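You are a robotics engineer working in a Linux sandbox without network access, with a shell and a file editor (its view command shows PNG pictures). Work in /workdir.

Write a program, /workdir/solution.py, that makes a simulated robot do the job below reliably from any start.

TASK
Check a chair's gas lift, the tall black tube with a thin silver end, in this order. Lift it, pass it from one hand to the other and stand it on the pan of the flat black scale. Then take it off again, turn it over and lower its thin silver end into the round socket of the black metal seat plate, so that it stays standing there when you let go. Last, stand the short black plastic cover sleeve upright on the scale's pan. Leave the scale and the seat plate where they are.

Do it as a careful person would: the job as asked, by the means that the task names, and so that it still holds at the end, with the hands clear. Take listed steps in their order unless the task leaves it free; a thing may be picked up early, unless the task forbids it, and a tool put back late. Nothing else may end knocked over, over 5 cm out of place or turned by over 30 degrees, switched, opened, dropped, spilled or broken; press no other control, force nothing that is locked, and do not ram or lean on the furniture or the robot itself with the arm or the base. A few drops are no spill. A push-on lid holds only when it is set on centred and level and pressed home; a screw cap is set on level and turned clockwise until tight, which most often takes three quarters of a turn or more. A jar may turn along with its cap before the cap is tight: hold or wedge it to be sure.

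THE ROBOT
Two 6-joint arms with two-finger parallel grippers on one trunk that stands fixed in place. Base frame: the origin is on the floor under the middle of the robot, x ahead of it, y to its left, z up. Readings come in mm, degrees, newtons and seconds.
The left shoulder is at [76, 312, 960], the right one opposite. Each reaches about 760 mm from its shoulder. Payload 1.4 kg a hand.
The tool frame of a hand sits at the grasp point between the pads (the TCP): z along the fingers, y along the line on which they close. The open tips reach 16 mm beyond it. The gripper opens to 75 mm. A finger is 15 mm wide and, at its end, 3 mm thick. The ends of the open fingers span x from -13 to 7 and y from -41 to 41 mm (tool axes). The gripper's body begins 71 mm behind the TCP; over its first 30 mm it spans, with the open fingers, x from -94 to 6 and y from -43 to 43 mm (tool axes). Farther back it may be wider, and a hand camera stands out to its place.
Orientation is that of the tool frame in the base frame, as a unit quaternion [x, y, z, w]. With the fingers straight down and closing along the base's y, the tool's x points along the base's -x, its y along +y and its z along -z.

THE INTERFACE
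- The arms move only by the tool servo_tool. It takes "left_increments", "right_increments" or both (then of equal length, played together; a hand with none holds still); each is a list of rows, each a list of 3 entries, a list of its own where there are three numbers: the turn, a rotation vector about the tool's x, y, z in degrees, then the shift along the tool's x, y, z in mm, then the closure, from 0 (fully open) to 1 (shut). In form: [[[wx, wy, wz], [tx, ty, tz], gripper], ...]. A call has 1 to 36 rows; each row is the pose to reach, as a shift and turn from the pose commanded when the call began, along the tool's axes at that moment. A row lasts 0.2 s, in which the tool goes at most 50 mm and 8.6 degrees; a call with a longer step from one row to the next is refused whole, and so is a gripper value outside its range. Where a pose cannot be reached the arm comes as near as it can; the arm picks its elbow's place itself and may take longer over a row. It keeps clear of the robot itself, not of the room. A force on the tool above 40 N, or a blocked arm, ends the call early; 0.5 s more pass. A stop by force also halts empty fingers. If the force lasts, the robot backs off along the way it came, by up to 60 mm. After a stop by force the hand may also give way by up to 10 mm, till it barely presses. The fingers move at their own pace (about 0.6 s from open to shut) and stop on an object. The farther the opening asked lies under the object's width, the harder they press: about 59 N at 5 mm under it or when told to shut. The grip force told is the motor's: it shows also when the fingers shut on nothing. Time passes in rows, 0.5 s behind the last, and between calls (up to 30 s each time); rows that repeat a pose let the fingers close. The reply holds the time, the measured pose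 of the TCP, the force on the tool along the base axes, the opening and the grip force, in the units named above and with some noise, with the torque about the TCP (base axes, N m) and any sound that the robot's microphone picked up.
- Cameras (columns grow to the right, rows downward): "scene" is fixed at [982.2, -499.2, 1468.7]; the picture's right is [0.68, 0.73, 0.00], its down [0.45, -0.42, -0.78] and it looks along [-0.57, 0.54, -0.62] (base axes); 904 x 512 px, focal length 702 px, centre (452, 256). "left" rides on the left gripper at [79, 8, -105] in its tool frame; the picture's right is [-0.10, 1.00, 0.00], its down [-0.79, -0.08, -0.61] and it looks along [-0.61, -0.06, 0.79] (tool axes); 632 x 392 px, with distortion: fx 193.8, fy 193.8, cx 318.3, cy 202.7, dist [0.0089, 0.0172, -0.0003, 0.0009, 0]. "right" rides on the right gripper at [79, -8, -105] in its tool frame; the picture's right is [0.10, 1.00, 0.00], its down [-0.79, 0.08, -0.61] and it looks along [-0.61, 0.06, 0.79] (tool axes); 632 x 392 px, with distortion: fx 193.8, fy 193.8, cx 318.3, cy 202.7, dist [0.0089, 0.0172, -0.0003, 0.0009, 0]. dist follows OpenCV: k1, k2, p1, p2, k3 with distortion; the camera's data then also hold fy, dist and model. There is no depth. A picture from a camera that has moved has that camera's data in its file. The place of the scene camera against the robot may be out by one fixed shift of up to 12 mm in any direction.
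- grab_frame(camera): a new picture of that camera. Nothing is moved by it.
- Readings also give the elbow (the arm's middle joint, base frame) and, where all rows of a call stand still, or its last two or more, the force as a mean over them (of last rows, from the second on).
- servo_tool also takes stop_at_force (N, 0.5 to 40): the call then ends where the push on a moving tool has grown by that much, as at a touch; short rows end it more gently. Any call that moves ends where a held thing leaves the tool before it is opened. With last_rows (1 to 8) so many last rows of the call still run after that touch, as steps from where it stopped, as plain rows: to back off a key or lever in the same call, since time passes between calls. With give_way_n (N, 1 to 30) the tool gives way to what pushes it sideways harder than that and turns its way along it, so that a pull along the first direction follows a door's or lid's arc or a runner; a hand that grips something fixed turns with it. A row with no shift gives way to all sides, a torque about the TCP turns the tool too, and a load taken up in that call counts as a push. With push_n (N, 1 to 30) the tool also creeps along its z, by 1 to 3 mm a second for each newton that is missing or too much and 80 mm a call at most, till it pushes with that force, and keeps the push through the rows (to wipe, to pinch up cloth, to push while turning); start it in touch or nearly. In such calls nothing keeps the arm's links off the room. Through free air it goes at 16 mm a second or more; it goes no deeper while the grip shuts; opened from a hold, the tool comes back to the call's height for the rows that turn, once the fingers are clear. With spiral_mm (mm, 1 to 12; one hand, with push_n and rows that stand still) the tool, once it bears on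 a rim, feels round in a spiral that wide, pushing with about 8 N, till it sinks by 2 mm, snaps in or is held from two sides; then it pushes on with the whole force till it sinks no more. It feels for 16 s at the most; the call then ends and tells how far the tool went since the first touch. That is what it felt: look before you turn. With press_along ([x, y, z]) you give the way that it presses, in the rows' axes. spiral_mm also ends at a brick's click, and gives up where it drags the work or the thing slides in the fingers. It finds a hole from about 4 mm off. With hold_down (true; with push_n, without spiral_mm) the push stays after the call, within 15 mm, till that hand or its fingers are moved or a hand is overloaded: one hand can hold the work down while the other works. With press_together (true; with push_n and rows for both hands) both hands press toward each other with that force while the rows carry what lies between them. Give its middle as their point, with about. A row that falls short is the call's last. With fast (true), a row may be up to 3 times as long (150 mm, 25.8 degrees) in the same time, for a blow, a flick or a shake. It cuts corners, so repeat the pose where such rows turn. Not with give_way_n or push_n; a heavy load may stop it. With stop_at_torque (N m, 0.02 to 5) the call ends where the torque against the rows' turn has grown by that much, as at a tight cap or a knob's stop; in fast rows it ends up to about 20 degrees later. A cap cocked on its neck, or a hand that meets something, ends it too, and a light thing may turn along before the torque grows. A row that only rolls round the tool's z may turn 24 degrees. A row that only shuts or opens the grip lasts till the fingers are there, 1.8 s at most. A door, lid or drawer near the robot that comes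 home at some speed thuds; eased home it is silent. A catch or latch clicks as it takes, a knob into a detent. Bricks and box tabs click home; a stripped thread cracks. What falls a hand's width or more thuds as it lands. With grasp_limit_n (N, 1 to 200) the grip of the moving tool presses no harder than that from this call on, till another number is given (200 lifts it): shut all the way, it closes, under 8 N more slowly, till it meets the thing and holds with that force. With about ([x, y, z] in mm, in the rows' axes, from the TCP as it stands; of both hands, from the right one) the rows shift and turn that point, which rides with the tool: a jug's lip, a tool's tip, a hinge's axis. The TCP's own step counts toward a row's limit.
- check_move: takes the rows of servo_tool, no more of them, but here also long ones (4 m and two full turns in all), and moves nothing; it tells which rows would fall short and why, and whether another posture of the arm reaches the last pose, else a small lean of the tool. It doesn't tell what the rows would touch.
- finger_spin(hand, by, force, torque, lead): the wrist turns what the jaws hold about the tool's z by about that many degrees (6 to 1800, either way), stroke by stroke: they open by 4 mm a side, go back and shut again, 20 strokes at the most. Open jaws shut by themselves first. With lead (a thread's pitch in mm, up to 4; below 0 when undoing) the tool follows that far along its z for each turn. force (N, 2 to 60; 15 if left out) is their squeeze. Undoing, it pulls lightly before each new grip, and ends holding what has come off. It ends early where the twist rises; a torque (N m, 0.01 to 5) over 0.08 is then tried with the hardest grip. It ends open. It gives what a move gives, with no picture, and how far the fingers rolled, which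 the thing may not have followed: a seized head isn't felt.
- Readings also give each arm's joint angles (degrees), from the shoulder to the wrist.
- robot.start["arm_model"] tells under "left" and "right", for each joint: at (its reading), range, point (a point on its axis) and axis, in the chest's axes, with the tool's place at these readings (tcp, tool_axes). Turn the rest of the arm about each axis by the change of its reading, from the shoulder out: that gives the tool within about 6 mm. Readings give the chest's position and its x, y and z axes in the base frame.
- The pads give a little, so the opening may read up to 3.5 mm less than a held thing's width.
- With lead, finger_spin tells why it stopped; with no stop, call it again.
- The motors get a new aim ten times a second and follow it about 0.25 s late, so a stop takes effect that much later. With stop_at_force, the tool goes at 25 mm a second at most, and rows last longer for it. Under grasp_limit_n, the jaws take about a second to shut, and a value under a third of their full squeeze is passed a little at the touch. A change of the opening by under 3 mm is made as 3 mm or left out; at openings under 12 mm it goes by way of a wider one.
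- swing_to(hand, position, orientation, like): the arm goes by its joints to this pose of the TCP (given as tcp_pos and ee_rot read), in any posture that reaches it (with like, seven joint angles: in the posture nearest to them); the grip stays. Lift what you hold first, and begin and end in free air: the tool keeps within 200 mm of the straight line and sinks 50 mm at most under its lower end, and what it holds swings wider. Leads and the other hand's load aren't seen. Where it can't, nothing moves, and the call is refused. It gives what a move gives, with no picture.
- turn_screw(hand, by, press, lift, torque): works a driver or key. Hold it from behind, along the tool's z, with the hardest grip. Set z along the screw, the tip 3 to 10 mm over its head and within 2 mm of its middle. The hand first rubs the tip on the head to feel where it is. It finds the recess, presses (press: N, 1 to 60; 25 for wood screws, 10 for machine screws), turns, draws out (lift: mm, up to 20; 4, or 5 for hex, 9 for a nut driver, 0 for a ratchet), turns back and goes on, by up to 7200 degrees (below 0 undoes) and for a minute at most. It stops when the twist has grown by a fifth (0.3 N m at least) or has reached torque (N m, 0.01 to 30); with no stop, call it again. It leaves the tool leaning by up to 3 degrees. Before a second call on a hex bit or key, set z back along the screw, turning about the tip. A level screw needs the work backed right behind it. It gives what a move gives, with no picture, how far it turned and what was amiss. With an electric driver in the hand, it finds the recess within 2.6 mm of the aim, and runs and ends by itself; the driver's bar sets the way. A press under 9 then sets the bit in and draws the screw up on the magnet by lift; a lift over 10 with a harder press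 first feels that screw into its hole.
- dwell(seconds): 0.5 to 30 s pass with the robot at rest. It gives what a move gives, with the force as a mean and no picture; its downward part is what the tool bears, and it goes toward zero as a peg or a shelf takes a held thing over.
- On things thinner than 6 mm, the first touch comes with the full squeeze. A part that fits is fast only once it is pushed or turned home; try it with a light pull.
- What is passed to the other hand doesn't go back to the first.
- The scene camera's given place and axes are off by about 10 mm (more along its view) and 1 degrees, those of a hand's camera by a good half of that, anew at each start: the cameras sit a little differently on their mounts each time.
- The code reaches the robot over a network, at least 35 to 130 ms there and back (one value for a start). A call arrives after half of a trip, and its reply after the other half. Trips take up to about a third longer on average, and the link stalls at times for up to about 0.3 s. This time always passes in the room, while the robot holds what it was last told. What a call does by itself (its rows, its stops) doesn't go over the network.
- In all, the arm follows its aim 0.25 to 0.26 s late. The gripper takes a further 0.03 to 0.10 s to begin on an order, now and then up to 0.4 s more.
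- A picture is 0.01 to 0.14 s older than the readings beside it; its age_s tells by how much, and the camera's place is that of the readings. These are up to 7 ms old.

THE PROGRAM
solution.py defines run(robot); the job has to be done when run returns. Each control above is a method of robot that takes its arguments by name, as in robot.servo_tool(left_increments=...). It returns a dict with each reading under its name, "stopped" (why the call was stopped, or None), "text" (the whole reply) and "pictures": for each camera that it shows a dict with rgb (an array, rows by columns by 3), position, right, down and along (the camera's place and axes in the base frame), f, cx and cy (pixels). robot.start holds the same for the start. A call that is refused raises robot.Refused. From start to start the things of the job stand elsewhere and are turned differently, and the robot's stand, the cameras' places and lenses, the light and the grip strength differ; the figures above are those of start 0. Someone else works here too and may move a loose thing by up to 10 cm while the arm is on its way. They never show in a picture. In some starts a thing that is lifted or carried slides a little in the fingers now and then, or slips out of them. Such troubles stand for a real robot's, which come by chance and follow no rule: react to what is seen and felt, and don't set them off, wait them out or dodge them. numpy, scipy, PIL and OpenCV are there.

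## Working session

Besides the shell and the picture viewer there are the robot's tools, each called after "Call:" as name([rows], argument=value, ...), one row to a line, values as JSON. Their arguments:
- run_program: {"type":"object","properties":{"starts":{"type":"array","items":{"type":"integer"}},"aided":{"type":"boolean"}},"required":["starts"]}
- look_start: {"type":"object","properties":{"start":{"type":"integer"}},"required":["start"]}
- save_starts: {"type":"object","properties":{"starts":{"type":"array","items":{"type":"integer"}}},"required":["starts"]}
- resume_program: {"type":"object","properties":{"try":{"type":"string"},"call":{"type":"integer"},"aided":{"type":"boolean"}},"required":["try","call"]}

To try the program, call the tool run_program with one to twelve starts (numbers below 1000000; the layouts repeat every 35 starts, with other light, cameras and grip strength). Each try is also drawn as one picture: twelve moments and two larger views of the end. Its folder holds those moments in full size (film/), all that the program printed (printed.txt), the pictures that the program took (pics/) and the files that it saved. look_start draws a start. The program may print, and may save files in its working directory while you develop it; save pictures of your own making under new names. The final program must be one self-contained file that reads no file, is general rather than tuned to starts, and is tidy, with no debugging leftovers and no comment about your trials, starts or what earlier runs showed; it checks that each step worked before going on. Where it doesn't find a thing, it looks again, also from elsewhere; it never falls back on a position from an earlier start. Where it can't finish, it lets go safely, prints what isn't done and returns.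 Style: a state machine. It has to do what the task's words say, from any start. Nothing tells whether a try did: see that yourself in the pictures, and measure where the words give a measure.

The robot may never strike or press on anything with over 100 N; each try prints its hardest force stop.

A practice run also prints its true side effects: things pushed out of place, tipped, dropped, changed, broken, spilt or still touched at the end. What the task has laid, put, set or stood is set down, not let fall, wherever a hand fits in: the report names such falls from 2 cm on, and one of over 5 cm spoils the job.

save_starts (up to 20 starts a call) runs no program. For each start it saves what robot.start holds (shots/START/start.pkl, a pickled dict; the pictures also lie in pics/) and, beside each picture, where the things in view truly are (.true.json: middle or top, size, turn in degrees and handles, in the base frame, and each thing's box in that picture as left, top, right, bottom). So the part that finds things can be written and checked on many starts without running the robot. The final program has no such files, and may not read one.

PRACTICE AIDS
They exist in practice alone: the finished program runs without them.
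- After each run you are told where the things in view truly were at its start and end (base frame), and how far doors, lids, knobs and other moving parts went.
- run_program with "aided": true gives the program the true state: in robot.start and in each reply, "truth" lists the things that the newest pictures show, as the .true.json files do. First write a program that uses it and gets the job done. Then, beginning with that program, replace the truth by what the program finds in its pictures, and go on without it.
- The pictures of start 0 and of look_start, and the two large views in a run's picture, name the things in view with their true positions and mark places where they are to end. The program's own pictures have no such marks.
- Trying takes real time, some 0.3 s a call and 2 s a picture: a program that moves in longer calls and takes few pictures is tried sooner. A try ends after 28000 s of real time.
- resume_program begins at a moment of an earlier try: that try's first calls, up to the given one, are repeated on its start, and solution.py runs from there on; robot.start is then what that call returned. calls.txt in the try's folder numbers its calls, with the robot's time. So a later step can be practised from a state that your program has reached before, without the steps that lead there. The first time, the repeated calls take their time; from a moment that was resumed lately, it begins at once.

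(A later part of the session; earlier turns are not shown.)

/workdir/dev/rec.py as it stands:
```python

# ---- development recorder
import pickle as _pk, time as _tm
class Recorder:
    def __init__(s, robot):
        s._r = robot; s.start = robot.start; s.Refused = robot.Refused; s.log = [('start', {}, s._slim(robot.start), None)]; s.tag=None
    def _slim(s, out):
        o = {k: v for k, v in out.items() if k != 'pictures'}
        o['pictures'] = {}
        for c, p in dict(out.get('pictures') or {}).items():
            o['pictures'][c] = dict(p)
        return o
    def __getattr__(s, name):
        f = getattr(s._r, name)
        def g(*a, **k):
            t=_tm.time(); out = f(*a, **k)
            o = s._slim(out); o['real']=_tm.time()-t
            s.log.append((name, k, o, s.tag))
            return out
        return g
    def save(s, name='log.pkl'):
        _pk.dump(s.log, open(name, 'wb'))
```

```bash
cd /workdir; for s in 83 80; do echo "== $s"; grep -n "" runs/033_start$s/dbg.txt | sed -n '/INJECTED/,$p' | grep -v "find \| go l" | cut -c1-150 | head -42; done
```

```text
== 83
121:Trouble in stand_cover: INJECTED row 24 of 36
122:STATE recover 170 t 364.1
123:  172 grip l 0.0 75.0
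124:  173 line l [-2.9 -1.6 -7.9][0.4 0.0 -0.4]
125:  L176 slr se:91/-/94 ga:90/56/95 sc:85/-/- | [514.3 -145.5 891.0] t179.7 err [0.3 -0.5 -1.0] 180 tip [0.2 0.4 31.0] 1.0s
126:STATE search 176 t 372.2
127:  L179 slr se:91/-/94 ga:90/55/95 sc:85/-/- | [514.3 -145.5 891.0] t179.7 err [0.3 -0.5 -1.0] 180 tip [0.4 0.4 31.0] 0.8s
135:  L183 slr se:91/90/94 ga:91/89/96 sc:85/86/- | [514.4 -145.3 891.0] t179.8 err [0.4 -0.3 -1.0] 180 tip [0.3 0.4 31.0] 1.1s
143:  185 go r 1 [12, 8, -10, 85, 0, 0] [1.7 2.8 -1.1][0.6 0.1 -0.0]
144:  L188 slr se:91/-/94 ga:88/-/90 sc:86/100/96 | [514.3 -145.6 891.0] t179.6 err [0.3 -0.6 -1.0] 180 tip [0.2 0.4 31.0] 0.9s
151:  189 go r 1 [-42, -15, 0, 85, 0, 0] [-1.5 -0.4 -0.1][-0.5 0.8 0.5]
153:  L193 slr se:91/79/94 ga:92/-/97 sc:86/66/- | [514.3 -145.5 891.0] t179.7 err [0.3 -0.5 -1.0] 180 tip [0.2 0.4 31.0] 0.8s
161:  195 go r 1 [-24, 12, -12, 85, 0, 0] [0.6 0.7 0.2][0.1 -0.5 -0.2]
162:  L198 slr se:91/-/89 ga:88/-/75 sc:86/100/93 | [514.4 -145.6 891.0] t179.7 err [0.4 -0.6 -1.0] 180 tip [0.3 0.3 31.0] 0.9s
169:  L201 slr se:93/-/88 ga:89/-/75 sc:87/99/98 co:68/-/98 | [514.4 -145.4 891.0] t179.8 err [0.4 -0.4 -1.0] 180 tip [0.1 0.4 31.0] 1.5s
170:STATE take_cover 201 t 441.6
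171:  hold left -0.9 [3.0 0.0 34.0] dip 45
172:  hold right -1.3 [3.0 0.0 34.0] dip 45
173:  202 go r 1 [-42, -15, 0, 85, 0, 0] [-1.2 -1.3 -0.0][0.0 0.3 -0.2]
175:  L206 sl se:89/80 ga:91/83 sc:86/57 co:71/85 | [599.3 -7.8 764.0] t0.0 err [0.3 0.2 0.0] 0 0.8s
177:  L209 sl se:95/76 ga:90/76 sc:91/61 co:66/71 | [599.1 -7.9 764.0] t0.0 err [0.1 0.1 0.0] 0 0.6s
178:  210 line l [-1.7 -0.6 -1.4][-0.1 0.0 -0.0]
179:  L212 sl se:95/31 ga:84/21 sc:87/65 co:59/78 | [598.7 -7.7 764.0] t0.0 err [-0.3 0.3 0.0] 0 0.7s
180:  213 line l [2.3 -1.5 1.4][-0.2 -0.1 -0.2]
181:  L215 sl se:94/8 ga:88/- sc:87/55 co:-/70 | [598.7 -7.6 764.0] t0.0 err [-0.3 0.4 0.0] 0 0.7s
182:  216 line l [1.3 1.9 -1.9][-0.1 0.2 0.2]
183:  217 line l [1.0 -0.9 1.4][-0.3 0.1 0.0]
184:  L219 sl se:95/7 ga:88/- sc:89/56 co:-/73 | [598.4 -7.8 764.0] t0.0 err [-0.6 0.2 0.0] 0 0.6s
185:  220 grip l 1.0 65.7
186:  222 line l [2.2 -0.4 3.7][-0.1 -0.3 0.1]
187:  L224 sl se:90/74 ga:87/65 sc:86/50 co:-/88 | [600.1 -1.3 818.3] t0.3 err [-0.9 8.7 0.3] 0 s34 dip45 dep3 1.2s
188:STATE stand_cover 224 t 494.0
190:  L227 sl se:93/75 ga:87/78 sc:90/83 co:75/89 | [538.2 32.3 812.7] t0.6 err [-0.8 1.3 0.7] 0 s34 dip45 dep3 1.1s
191:  228 line l [-0.2 0.1 -0.7][0.1 0.4 0.0]
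192:  L230 sl se:93/54 ga:91/68 sc:88/74 co:-/79 | [540.4 40.3 777.9] t0.1 err [-0.6 1.3 -0.1] 0 s34 dip45 dep3 1.3s
193:  231 line l [4.1 -4.1 8.5][-0.7 -1.5 -0.4]
194:  L234 sl se:93/43 ga:91/79 sc:86/64 co:64/73 | [545.9 37.4 765.2] t0.2 err [-1.1 1.4 0.2] 1 s34 dip45 dep3 1.2s
195:  235 grip l 0.0 74.7
196:  236 line l [0.6 -0.0 -0.6][-0.1 -0.2 0.1]
197:  L238 sl se:94/83 ga:90/- sc:87/79 co:68/75 | [546.5 37.0 764.0] t0.0 err [-0.5 1.0 0.0] 0 1.1s
198:STATE inspect 238 t 521.5
200:  L243 slr se:93/-/95 ga:91/-/97 sc:86/95/- co:84/97/- | [546.8 37.2 764.0] t0.0 err [-0.2 1.2 0.0] 0 0.9s
== 80
65:Trouble in lay_down: INJECTED row 23 of 36
66:STATE recover 83 t 168.3
67:  85 grip r 0.0 74.9
68:  86 line r [-2.6 1.9 12.7][0.6 -1.4 0.1]
69:  L89 slr se:97/-/- sc:96/-/- co:97/98/- 0.5s
70:STATE search 89 t 176.5
71:  L92 slr se:97/-/- sc:96/-/- co:97/98/- 0.4s
78:  L95 slr se:96/-/- sc:96/-/- co:97/98/- ga:42/84/- | [543.8 165.2 737.6] t83.6 err [4.8 4.2 -8.4] 97 1.1s
79:STATE take_lift 95 t 176.5
80:  hold right -inf None
81:  hold right -inf None
82:  hold right -inf None
83:  hold left -inf None
84:  hold left -inf None
85:STATE drag_lift 95 t 176.5
86:  hold left -0.9 [-11.0 0.0 265.0] dip -0
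87:  hold right -7.5 [-11.0 0.0 230.0] dip -0
88:  96 go r 1 [-42, -15, 0, 85, 0, 0] [1.4 -2.0 -3.6][1.2 -0.5 0.1]
89:  97 grip l 0.41333333333333333 44.1
91:  L100 sl se:95/- sc:90/- co:97/- ga:42/40 | [543.7 164.9 737.3] t83.7 err [4.7 3.9 -8.7] 97 1.0s
93:  L103 sl se:96/- sc:94/- co:97/- ga:44/33 | [543.6 164.7 737.0] t83.8 err [4.6 3.7 -9.0] 97 1.0s
94:  L105 sl se:97/- sc:92/- co:98/- ga:48/42 | [542.5 164.0 734.9] t85.1 err [3.5 3.0 -11.1] 97 1.0s
95:  L107 sl se:96/- sc:90/- co:97/- ga:84/87 | [536.6 159.2 742.5] t94.6 err [-2.4 -1.8 -3.5] 97 1.0s
96:  108 line l [0.2 -0.3 1.7][0.1 -0.0 -0.0]
97:  L110 sl se:96/- sc:95/- co:98/- ga:82/- | [535.5 158.4 740.2] t96.7 err [-3.5 -2.6 -5.8] 97 0.8s
98:  111 line l [1.4 0.7 0.5][0.0 -0.6 -0.0]
99:  L113 sl se:96/- sc:97/- co:98/- ga:79/- | [536.1 159.0 741.3] t96.9 err [-2.9 -2.0 -4.7] 97 0.9s
100:  114 grip l 1.0 27.7
101:Trouble in drag_lift: stopped in row 18 (left hand): the held thing left the tool; the commanded pose is now the measured one
102:STATE recover 116 t 229.2
103:  118 grip l 0.0 74.5
104:  119 line l [-1.3 0.5 -2.2][-0.0 0.1 -0.0]
105:  L122 slr se:96/-/93 sc:95/-/- co:98/-/- 0.6s
106:STATE search 122 t 237.4
107:  L125 slr se:96/-/92 sc:95/-/- co:97/-/- 0.5s
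114:  L128 slr se:96/-/92 sc:95/-/- co:98/-/- ga:86/56/- | [544.6 204.4 739.8] t90.0 err [-0.4 -0.6 -0.2] 90 1.5s
115:STATE take_lift 128 t 237.4
116:  hold right -inf None
117:  hold right -inf None
118:  hold right -inf None
119:  hold left -inf None
120:  hold left -inf None
```

```bash
cd /workdir && ls && wc -l src/* && cat dev/mk.sh && ls runs | tail -15
```

```text
__pycache__
dev
pics
runs
shots
solution.py
src
src_old
src_v2
src_w6
src_w7
src_w8
start0
   179 src/a_geom.py
   210 src/b_shapes.py
   320 src/c_vision.py
   262 src/d_arm.py
   355 src/e_world.py
   175 src/f_plan.py
   222 src/g_hands.py
   493 src/h_job.py
  2216 total
cd /workdir; (cat src/[a-h]_*.py dev/rec.py; sed -n '/^def draw/,$p' dev/shapes0.py; cat dev/hooks.py "$@") > solution.py; python3 -m py_compile solution.py
030_start78
030_start79
030_start91
031_start72
032_start72
033_start80
033_start81
033_start82
033_start83
033_start84
033_start85
033_start86
033_start87
033_start88
033_start90
```

```bash
cd /workdir && cat src/h_job.py
```

```text
# ---------------------------------------------------------------- the job

# Grips, each with a cost. ROD_UP and ROD_DOWN take the tube so that the hand is at ease with that end up or down.
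BY_THE_ROD = [(grip_of(235, dip, 6), cost) for dip, cost in ((40, 0), (28, 4), (52, 4))]
ROD_UP = [(grip_of(128, dip, depth), (dip - 18) / 3 - (depth + 2) / 2) for dip in (18, 30) for depth in (-2, -9)]
ROD_DOWN = [(grip_of(112, dip, depth, True), abs(dip - 18) / 4 - (depth + 2) / 2) for dip in (18, 11, 27) for depth in (-2, -9)]
ROUND_THE_COVER = [(grip_of(height, dip, depth), (45 - dip) / 10 + (3 - depth) / 4 + max(-14 - depth, 0) ** 2 / 12)
                   for height, dip in ((34, 45), (40, 34), (51, 26), (60, 21), (64.5, 18.5))
                   for depth in (3, -4, -10, -15, -19, -23, -26, -28)]
FALLEN_COVER = [(grip_of(height, dip, depth, flipped), 9 - dip / 12 - depth / 4)
                for height in (18, 46) for flipped in (False, True)
                for dip, depth in ((0, -2), (0, -12), (-20, -6), (-40, -2), (-40, -12), (-55, -8), (-64, -15))]
BY_AN_END = [(grip_of(height, dip, -11, flipped), abs(dip) / 15) for height in (230, 265, 35)
             for dip in (0, 25, -25, 50, -50) for flipped in (False, True)]
SURE_HOLD = -20.0


class Job(Hands):
    """A state machine: each state is a method that gives the next one.

    Most of them return to decide, which goes by how things stand, so the work is taken up again
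    at the right step after any trouble."""

    AGAINST_THE_ROOM = ([0, -10, -20, 15, 0, 0], [40, -10, -15, 25, 0, 0], [20, -5, -10, 40, 0, 0])
    OVER_THE_TABLE = ([-12, 8, -10, 85, 0, 0], [24, 12, -12, 85, 0, 0], [0, 30, -38, 85, 0, 0], [55, 0, -10, 85, 0, 0])
    MOST_STEPS, MOST_TROUBLES, MOST_FETCHES = 120, 18, 8

    def __init__(self, robot):
        super().__init__(robot)
        self.mishaps = (Trouble, robot.Refused, ArithmeticError, LookupError, ValueError)
        self.passed = self.weighed = self.seated = self.covered = False
        self.fetches = 0

    @property
    def lift(self):
        return self.world.things[Lift]

    @property
    def cover(self):
        return self.world.things[Cover]

    @property
    def holder(self):
        return next((arm for arm in self.arms if arm.load is not None), None)

    def run(self):
        state, troubles = self.survey, 0
        for _ in range(self.MOST_STEPS):
            try:
                state = state()
            except self.mishaps as trouble:
                print(f"Trouble in {state.__name__}: {trouble}")
                state, troubles = self.recover, troubles + 1
            if state is None:
                return print("The gas lift is weighed and stands in the socket; the cover sleeve stands on the scale.")
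            if troubles > self.MOST_TROUBLES:
                break
        self.give_up()

    def decide(self):
        world, arm = self.world, self.holder
        if world.missing():
            return self.search
        if not world.bare.any():
            return self.chart
        self.seated = self.weighed and world.in_socket()
        self.covered = self.covered and self.seated and world.on_pan(self.cover)
        if arm is None:
            return self.inspect if self.covered else self.take_cover if self.seated else self.take_lift
        if arm.load is self.cover:
            return self.stand_cover
        rod_down, height = arm.load.local()[0, 2] > 0, height_of(arm.load.local())
        if rod_down:
            return self.fetch_cover if self.weighed else self.lay_down
        if not self.passed:
            return self.pass_over if arm is self.left and height > Lift.TUBE else self.stand_aside
        return self.lay_down if self.weighed and abs(height - Lift.BALANCE) < 35 else self.weigh

    # -- finding things

    def survey(self):
        """Calibrate the cameras and find the things in the scene camera's picture."""
        world = self.world
        world.register_scene()
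        for shape in world.missing():
            fit, T = world.find(shape, world.views["scene"])
            if fit > PLAIN:
                world.rest(shape, T, 6)
        self.look()
        for arm in self.arms:
            pictures, postures = [self.robot.start["pictures"][arm.name]], list(self.AGAINST_THE_ROOM)
            while world.calibrate_mount(arm, pictures) < 0.88 and postures:
                self.go(arm, self.mirrored(arm, postures.pop()))
                pictures.append(self.robot.grab_frame(camera=arm.name)["pictures"][arm.name])
        self.look(*self.arms)
        return self.decide

    def search(self):
        """Look for what is missing with all cameras, from here and then from elsewhere."""
        world = self.world
        guesses = {shape: (LIKELY, None) for shape in world.missing()}
        for arm, q in [(None, None)] + [(arm, q) for q in self.OVER_THE_TABLE for arm in self.arms]:
            if arm is not None and arm.load is None:
                self.park(arm.other)
                self.go(arm, self.mirrored(arm, q))
            self.look(*self.arms)
            for shape in world.missing():
                for view in world.views.values():
                    guesses[shape] = max(guesses[shape], world.seek(shape, view), key=lambda guess: guess[0])
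                if guesses[shape][0] > PLAIN:
                    world.rest(shape, guesses[shape][1], 10)
            if not world.missing():
                break
        for shape in world.missing():
            if guesses[shape][1] is None:
                raise Trouble(f"the {shape.name} isn't to be found")
            world.rest(shape, guesses[shape][1], 10)
        self.look(*self.arms)
        return self.decide

    def chart(self):
        """Map the bare table, where the lift can be laid down for a new grip."""
        for q in self.OVER_THE_TABLE[:2]:
            for view in self.world.views.values():
                self.world.map_table(view)
            self.go(self.right, self.mirrored(self.right, q))
            self.look(self.right)
        self.world.map_table(self.world.views["right"])
        return self.decide

    # -- the gas lift

    def grips_for_the_socket(self):
        """ROD_DOWN, with the costs raised by how hard each grip makes it to reach the socket."""
        seat = spun(self.world.seat(), SPINS)
        return [(grip, cost + ENOUGH - ease(self.right, seat @ inverse(grip), (self.lift.shape, grip)).max())
                for grip, cost in ROD_DOWN]

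    def take_lift(self):
        left, right, stands = self.left, self.right, upright(self.lift.world())
        if self.passed:
            ways = [(right, self.grips_for_the_socket())] * (self.weighed and not stands)
            ways += [(right, ROD_UP), (right, ROD_DOWN), (left, ROD_UP), (left, ROD_DOWN)]
        else:
            ways = [(left, BY_THE_ROD)] * stands + [(left, ROD_UP), (right, ROD_UP), (left, ROD_DOWN), (right, ROD_DOWN)]
        for arm, grips in ways:
            _, grip, spin = self.hold_for(arm, self.lift, grips)
            if grip is not None:
                if arm is left:
                    self.passed = self.weighed = False
                self.take(arm, self.lift, grip, spin)
                return self.decide
        return self.drag_lift

    def drag_lift(self):
        """The lift has rolled too far off to be lifted, so pinch one of its ends and drag it nearer."""
        world, lift, start = self.world, self.lift, self.lift.world()
        holds = [(arm, *self.hold_for(arm, lift, BY_AN_END)) for arm in self.arms]
        arm, _, grip, spin = max(holds, key=lambda hold: hold[1])
        if grip is None or upright(start):
            world.forget(lift)
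            raise Trouble("no hand reaches the gas lift")
        ways = turn_about(2, np.arange(-45, 46, 15)) @ unit((arm.kin.foot - apply(start, Lift.BALANCE * UP)) * [1, 1, 0])
        rolled = spun(start, spins_for(start)[:len(LEANS)])
        places = np.concatenate([pose(None, mm * way) @ rolled for mm in range(70, 260, 30) for way in ways])
        room = world.elbow_room(along(places, np.linspace(15, Lift.LENGTH - 15, 6))).min(-1)
        score = self.rate_hold(arm, places, lift.shape, grip, np.maximum(70 - room, 0) / 2)
        if not np.isfinite(score).any():
            raise Trouble("there is no room to drag the gas lift")
        self.park(arm.other)
        self.close_on(arm, lift, grip, spin)
        play({arm: arm.shift_load(0.4)})
        arm.line(places[score.argmax()] @ inverse(grip), 8.0, free=False)
        play({arm: arm.shift_load(0.0)})
        self.let_go(arm, places[score.argmax()], 15)
        return self.decide

    def pan_places(self, shape, spins):
        """Places on the pan, and a cost that grows toward its edge."""
        spots = grid_of(*[np.linspace(-1, 1, 9) * (half - shape.RADIUS - 8) for half in Scale.PAN_SIZE / 2], [0])
        places = [spun(pose(None, apply(self.world.things[Scale].world(), Scale.PAN + spot)), spins) for spot in spots]
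        return np.concatenate(places), np.repeat(np.linalg.norm(spots, axis=1) / 5, len(spins))

    def pass_over(self):
        """The left hand holds the lift by its rod low over or near the scale, and the right one takes the tube."""
        world, giver, taker, lift, grip = self.world, self.left, self.right, self.lift, ROD_UP[0][0]

        def take_over(place, giver_q):
            T = spun(place, SPINS) @ inverse(grip)
            cost = strain(taker, T) - ease(taker, raised(T, -60), (lift.shape, grip))
            return rate(world, taker, [(T, None), (backed(T, STANDOFF), None)], cost, gap=OPEN, skip=lift, other_q=giver_q)

        self.park(taker)
        places, cost = self.pan_places(lift.shape, SPINS[::2])
        score = rate(world, taker, [(places @ inverse(grip), (lift.shape, grip))], cost, skip=lift, other_q=self.PARKED)
        spot, options = places[score.argmax(), :3, 3], []
        for rise, nearer in ((65, 0), (105, 0), (65, 50), (85, 110)):
            place = pose(None, spot + rise * UP + nearer * unit((giver.kin.foot - spot) * [1, 1, 0]))
            T = spun(place, SPINS[::3]) @ inverse(lift.local())
            cost = strain(giver, T) + rise / 10 + nearer / 12
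            given = rate(world, giver, [(T, giver.carried()), (backed(T, STANDOFF), None)], cost)
            options += [(easy + take_over(place, q).max(), q) for easy, q in zip(given, giver.posture_for(T)[0]) if easy > -np.inf]
        best, q = max(options, key=lambda option: option[0], default=(-np.inf, None))
        if best == -np.inf:
            raise Trouble("the hands find no place to meet")
        self.go(giver, q)
        self.sight(lift, giver)
        self.close_on(taker, lift, grip, SPINS[take_over(lift.world(), giver.q).argmax()])
        giver.load = None
        play({giver: giver.shift_load(0.0), taker: taker.shift_load(1.0)})
        giver.grip(0.0)
        self.passed = True
        giver.line(backed(giver.hand.world(), STANDOFF))
        self.sight(lift, taker, giver)
        return self.decide

    def weigh(self):
        self.park(self.left)
        lift = self.put(self.right, self.place_for(self.right, *self.pan_places(self.lift.shape, SPINS)))
        self.right.wait(8)
        self.weighed = self.weighed or self.world.on_pan(lift)
        return self.decide

    def free_place(self, arm, stand, taker, grip):
        """A place on the bare table for what an arm holds, where an arm can take it with another grip."""
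        world, shape = self.world, arm.load.shape
        spots = world.cells[world.elbow_room(world.cells) > 30][::7 if stand else 2]
        places = np.tile(spun(np.eye(4), SPINS[::3]) if stand else lying(shape, np.arange(0, 360, 7.5)), (len(spots), 1, 1, 1))
        places[..., :3, 3] += spots[:, None]
        room = world.elbow_room(along(places, shape.BALANCE * np.array([0.1, 0.6, 1.1, 1.55, 2.35])))
        bulk_room = room[..., :4].min(-1)
        cost = np.maximum(100 - bulk_room, 0) / 8 + np.maximum(40 - room[..., 4], 0) / 15
        cost -= 2.0 * world.views["scene"].frames(places[..., :3, 3])
        if stand:
            cost = cost - ease(taker, places @ inverse(grip), (shape, grip)).max(1, keepdims=True)
            return self.place_for(arm, places.reshape(-1, 4, 4), cost.ravel())
        places, cost, fingers = places[bulk_room > 30], cost[bulk_room > 30], arm.load.local()[2, :3]
        spin = -np.degrees(np.arctan2(fingers[1], fingers[0]))
        laid = np.max([ease(arm, spun(places, spin + lean) @ inverse(arm.load.local()), arm.carried()) for lean in LEANS[:3]], axis=0)
        taken = np.max([self.rate_hold(taker, spun(places, lean), shape, grip, cost - laid + abs(lean) / 3)
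                        for lean in LEANS[:3]], axis=0)
        keep, cost = np.argsort(-taken)[:1500], laid - taken
        return self.place_for(arm, np.concatenate([spun(places[keep], spin + lean) for lean in LEANS]),
                              np.concatenate([cost[keep] + abs(lean) / 3 for lean in LEANS]))

    def stand_aside(self):
        """Stand the lift where the left hand can take it by the rod."""
        self.put(self.holder, self.free_place(self.holder, True, self.left, BY_THE_ROD[0][0]))
        return self.decide

    def lay_down(self):
        """Lay the lift on the table, to take it the other way round."""
        grip = min(self.grips_for_the_socket() if self.weighed else ROD_UP, key=lambda g: g[1])[0]
        self.put(self.holder, self.free_place(self.holder, False, self.holder, grip))
        return self.decide

    def insert(self):
        """Lower the rod into the socket, with the left camera watching, and let go."""
        arm, lift, world = self.right, self.lift, self.world
        T = spun(world.seat(), SPINS) @ inverse(lift.local())
        stages = [(raised(T, 75), arm.carried()), (T, None), (backed(T, STANDOFF), None)]
        score = rate(world, arm, stages, strain(arm, T), gap=OPEN, other_q=self.PARKED)
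        if not np.isfinite(score).any():
            return self.lay_down
        spin = SPINS[score.argmax()]

        def goal(tip_height, aside=0.0):
            return shifted(spun(world.seat(tip_height), spin), aside) @ inverse(lift.local())

        points = along(world.seat(Plate.RIM_HEIGHT), np.linspace(30, Lift.LENGTH, 6))
        self.go(arm, arm.posture_for(goal(Plate.RIM_HEIGHT + HOVER))[0])
        self.watch(self.left, points, arm.posture_for(goal(Plate.RIM_HEIGHT))[0])
        self.sight(lift, *self.arms[::-1])
        self.find_socket(goal)
        for _ in range(3):
            arm.line(goal(Plate.FLOOR_HEIGHT - 3), 7.0, free=False)
            play({arm: arm.shift_load(0.0)})
            arm.tremble()
            self.look(*self.arms)
            if np.linalg.norm(world.tip() - Plate.FLOOR_HEIGHT * UP) < 5:
                self.let_go(arm, world.seat(), 1.5)
                return self.decide
        raise Trouble("the rod sticks in the socket")

    def find_socket(self, goal, pecks=32):
        """Aim the rod's tip by sight and dip it; where it meets the rim, try again a little to the side.

        A tip that is pressed on the rim slides away from the shoulder, so the aim is a little short."""
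        arm, world = self.right, self.world
        inward = unit((arm.kin.foot - world.seat()[:3, 3]) * [1, 1, 0])

        def postures(*heights):
            return [arm.posture_for(goal(Plate.RIM_HEIGHT + height, aside))[0] for height in heights]

        for peck in range(pecks):
            aside = 0.7 * inward + 0.8 * np.sqrt(peck) * turn_about(2, 137.5 * peck)[:, 0]
            for _ in range(5):
                arm.run_up(*postures(18, 5))
                if np.linalg.norm((world.tip() - aside)[:2]) < 1.5:
                    self.look(*self.arms)
                    if np.linalg.norm((world.tip() - aside)[:2]) < 0.7:
                        break
            arm.go_on(*postures(world.tip()[2] - Plate.RIM_HEIGHT, -11))
            self.look(*self.arms)
            if world.tip()[2] < Plate.RIM_HEIGHT - 4 and np.linalg.norm(world.tip()[:2]) < 6:
                return
        raise Trouble("the rod doesn't find the socket")

    # -- the cover sleeve

    def cover_hold(self):
        """The best way to take the cover sleeve once the lift is in the socket: arm, score, grip, spin."""
        grips = ROUND_THE_COVER + FALLEN_COVER * (not upright(self.cover.world()))
        with self.world.supposing(self.lift, self.world.seat()):
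            holds = [(arm, *self.hold_for(arm, self.cover, grips)) for arm in self.arms]
        return max(holds, key=lambda hold: hold[1])

    def cover_spot(self):
        """The point on which the cover sleeve stands or lies."""
        T = self.cover.world()
        return T[:3, 3] if upright(T) else apply(T, Cover.BALANCE * UP) - Cover.RADIUS * UP

    def rake_way(self):
        """A lying sleeve goes straight only along or across its axis: the one of those ways that leads most inward."""
        ways = turn_about(2, [0, 90, 180, 270]) @ unit(self.cover.world()[:3, 2] * [1, 1, 0])
        return ways[(ways @ (self.right.kin.foot - self.cover_spot())).argmax()]

    def hook_for(self, grip):
        """The lift's pose, from the cover sleeve's spot, with the rod leaning into it or, if it lies, behind it."""
        arm, spot, stands = self.right, self.cover_spot(), upright(self.cover.world())
        outward, load = unit((spot - arm.kin.foot) * [1, 1, 0]), (self.lift.shape, grip)
        catch, slant = ((Cover.LENGTH - 20) * UP, 1 / 6) if stands else (Cover.RADIUS * UP - 66 * self.rake_way(), 1 / 2)
        leans = np.arange(0, 37, 3)
        tips = [pose(rot(lean * np.cross(outward, UP)), catch + slant * lean * outward) for lean in leans]
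        hooks = np.concatenate([spun(tip @ pose(None, Lift.LENGTH * UP) @ HEAD_DOWN, SPINS) for tip in tips])
        T = pose(None, spot) @ hooks @ inverse(grip)
        cost = np.repeat(leans / 2, len(SPINS)) + strain(arm, T)
        score = rate(self.world, arm, [(T, load), (raised(T, HOVER), load)], cost, skip=self.cover, other_q=self.PARKED)
        return hooks[score.argmax()] if np.isfinite(score).any() and self.fetches < self.MOST_FETCHES else None

    def nearer_spot(self, hook):
        """A spot on the bare table to which the cover sleeve can be drawn, and where it is easy to take."""
        world, start, stands, need = self.world, self.cover_spot(), upright(self.cover.world()), Cover.RADIUS + 8
        world.map_table(world.views["scene"])
        if stands:
            spots = world.cells[np.linalg.norm(world.cells - start, axis=1) < 220][::3]
        else:
            spots = start + np.arange(45, 100, 10)[:, None] * self.rake_way()
        spots = spots[(world.elbow_room(spots) > need * stands) & (world.off_flats((spots + start) / 2) > need)]
        if len(spots) == 0:
            return None
        shifts = np.array([pose(None, spot) for spot in spots])
        drawn = rate(world, self.right, [(shifts @ hook @ inverse(self.lift.local()), self.right.carried())],
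                     np.linalg.norm(spots - start, axis=1) / 25, skip=self.cover, other_q=self.PARKED)
        if not stands:
            return spots[np.isfinite(drawn)][-1] if np.isfinite(drawn).any() else None
        places, cost = (shifts[:, None] @ spun(np.eye(4), SPINS)).reshape(-1, 4, 4), np.repeat(-drawn, len(SPINS))
        with world.supposing(self.lift, world.seat()):
            score = np.max([self.rate_hold(arm, places, self.cover.shape, grip_of(51, 26, -4), cost) for arm in self.arms], axis=0)
        return places[score.argmax(), :3, 3] if np.isfinite(score).any() else None

    def fetch_cover(self):
        """Where the cover sleeve is too far off for a sure grip, catch it with the rod and draw it nearer."""
        arm, world, lift = self.right, self.world, self.lift
        hook = self.hook_for(lift.local()) if self.cover_hold()[1] < SURE_HOLD else None
        end = None if hook is None else self.nearer_spot(hook)
        if end is None:
            return self.insert
        self.fetches += 1

        def goal(spot, rise=0.0):
            return shifted(hook, spot + rise * UP) @ inverse(lift.local())

        start = self.cover_spot()
        self.go(arm, arm.posture_for(goal(start, HOVER + 15))[0])
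        self.watch(self.left, along(shifted(hook, start), np.linspace(130, 330, 5)), arm.posture_for(goal(start))[0])
        for rise in (HOVER - 12, 0.0):
            self.sight(lift, arm, self.left)
            arm.line(goal(self.cover_spot(), rise), 8.0, free=rise > 0)
        self.look(*self.arms)
        miss = apply(lift.world(), Lift.LENGTH * UP) - apply(shifted(hook, self.cover_spot()), Lift.LENGTH * UP)
        if miss[2] > 12 or np.linalg.norm(miss[:2]) > 30:
            raise Trouble("the rod hasn't caught the cover sleeve")
        self.park(self.left)
        arm.line(goal(end + 10 * unit(end - start)), 8.0)
        arm.line(goal(end), 6.0)
        arm.line(goal(end, HOVER + 15), 10.0)
        self.sight(world.rest(self.cover.shape, shifted(self.cover.world(), end - self.cover_spot()), 10), arm)
        return self.decide

    def take_cover(self):
        arm, _, grip, spin = self.cover_hold()
        if grip is None:
            return self.unseat
        self.take(arm, self.cover, grip, spin)
        return self.decide

    def unseat(self):
        """No hand reaches the cover sleeve, so take the lift out of the socket again to fetch it."""
        _, grip, spin = self.hold_for(self.right, self.lift, [way for way in ROD_DOWN if self.hook_for(way[0]) is not None])
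        if grip is None:
            raise Trouble("the cover sleeve is out of reach")
        self.take(self.right, self.lift, grip, spin)
        return self.decide

    def stand_cover(self):
        try:
            place = self.place_for(self.holder, *self.pan_places(self.cover.shape, SPINS))
        except Trouble:
            return self.lay_cover_down
        self.put(self.holder, place)
        self.covered = True
        return self.decide

    def lay_cover_down(self):
        """This grip can't stand the cover sleeve up, so lay it where it can be taken with a better one."""
        arm, good = self.holder, grip_of(51, 26, -4)
        for taker, grip in ((arm, good), (arm.other, good), (arm, grip_of(44, 0, -2)), (arm, grip_of(22, 0, -2, True))):
            try:
                place = self.free_place(arm, False, taker, grip)
            except Trouble:
                continue
            self.put(arm, place)
            return self.decide
        raise Trouble("there is no room to lay the cover sleeve down")

    # -- the end, and trouble

    def inspect(self):
        """With the hands clear, see that both things still stand where they should."""
        for arm in self.arms:
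            self.park(arm)
        self.look(*self.arms)
        for arm, body in ((self.right, self.lift), (self.left, self.cover)):
            if not self.world.confirms(body):
                self.watch(arm, along(body.world(), np.linspace(0.3, 1.5, 4) * body.shape.BALANCE), arm.other.q)
                self.sight(body, arm)
                self.park(arm)
        return None if self.world.in_socket() and self.world.on_pan(self.cover) else self.decide

    def recover(self):
        """Let things come to rest, free the hands and see how things stand."""
        self.left.wait(5)
        for arm in self.arms:
            if arm.load is not None and not arm.holds():
                self.world.forget(arm.load)
                arm.load, arm.bearing = None, 0.0
        for arm in sorted(self.arms, key=lambda a: a.load is not None):
            if arm.load is not None:
                arm.bear_again()
            elif arm.closure:
                arm.grip(0.0)
            if self.world.missing() or clearance(self.world, arm, arm.q) < 25:
                self.draw_back(arm)
        self.look(*self.arms)
        return self.decide if self.holder is None else self.check_load

    def check_load(self):
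        """See how a load is held; one that stayed standing while the fingers slid up it is let go there."""
        arm, body = self.holder, self.holder.load
        self.look(*self.arms)
        T, foot = levelled(body.shape, body.world())
        rise = foot[2] - self.world.ground(body.shape, foot[None])[0]
        if self.world.confirms(body) and body.world()[2, 2] > 0.98 and rise < 12:
            self.set_down(arm, raised(T, -rise))
        return self.decide

    def give_up(self):
        """Set down what is held, take the hands away and tell what is left to do."""
        arm = self.holder
        if arm is not None:
            with suppress(*self.mishaps):
                grip = arm.load.local()
                self.put(arm, self.free_place(arm, arm.load.shape.LENGTH < 100, arm, grip))
        if self.holder is not None:
            with suppress(*self.mishaps):
                self.touch_down(arm, arm.load.world(), np.arange(15, 400, 15))
            self.world.forget(arm.load)
            arm.load, arm.bearing = None, 0.0
        for arm in self.arms:
            with suppress(*self.mishaps):
                arm.grip(0.0)
                self.draw_back(arm)
                self.park(arm)
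        steps = {"passing the gas lift from hand to hand": self.passed, "standing it on the scale": self.weighed,
                 "standing it in the socket": self.seated, "standing the cover sleeve on the scale": self.covered}
        print("Not done:", "; ".join(step for step, done in steps.items() if not done) or "the last check")


def run(robot):
    Job(robot).run()
```

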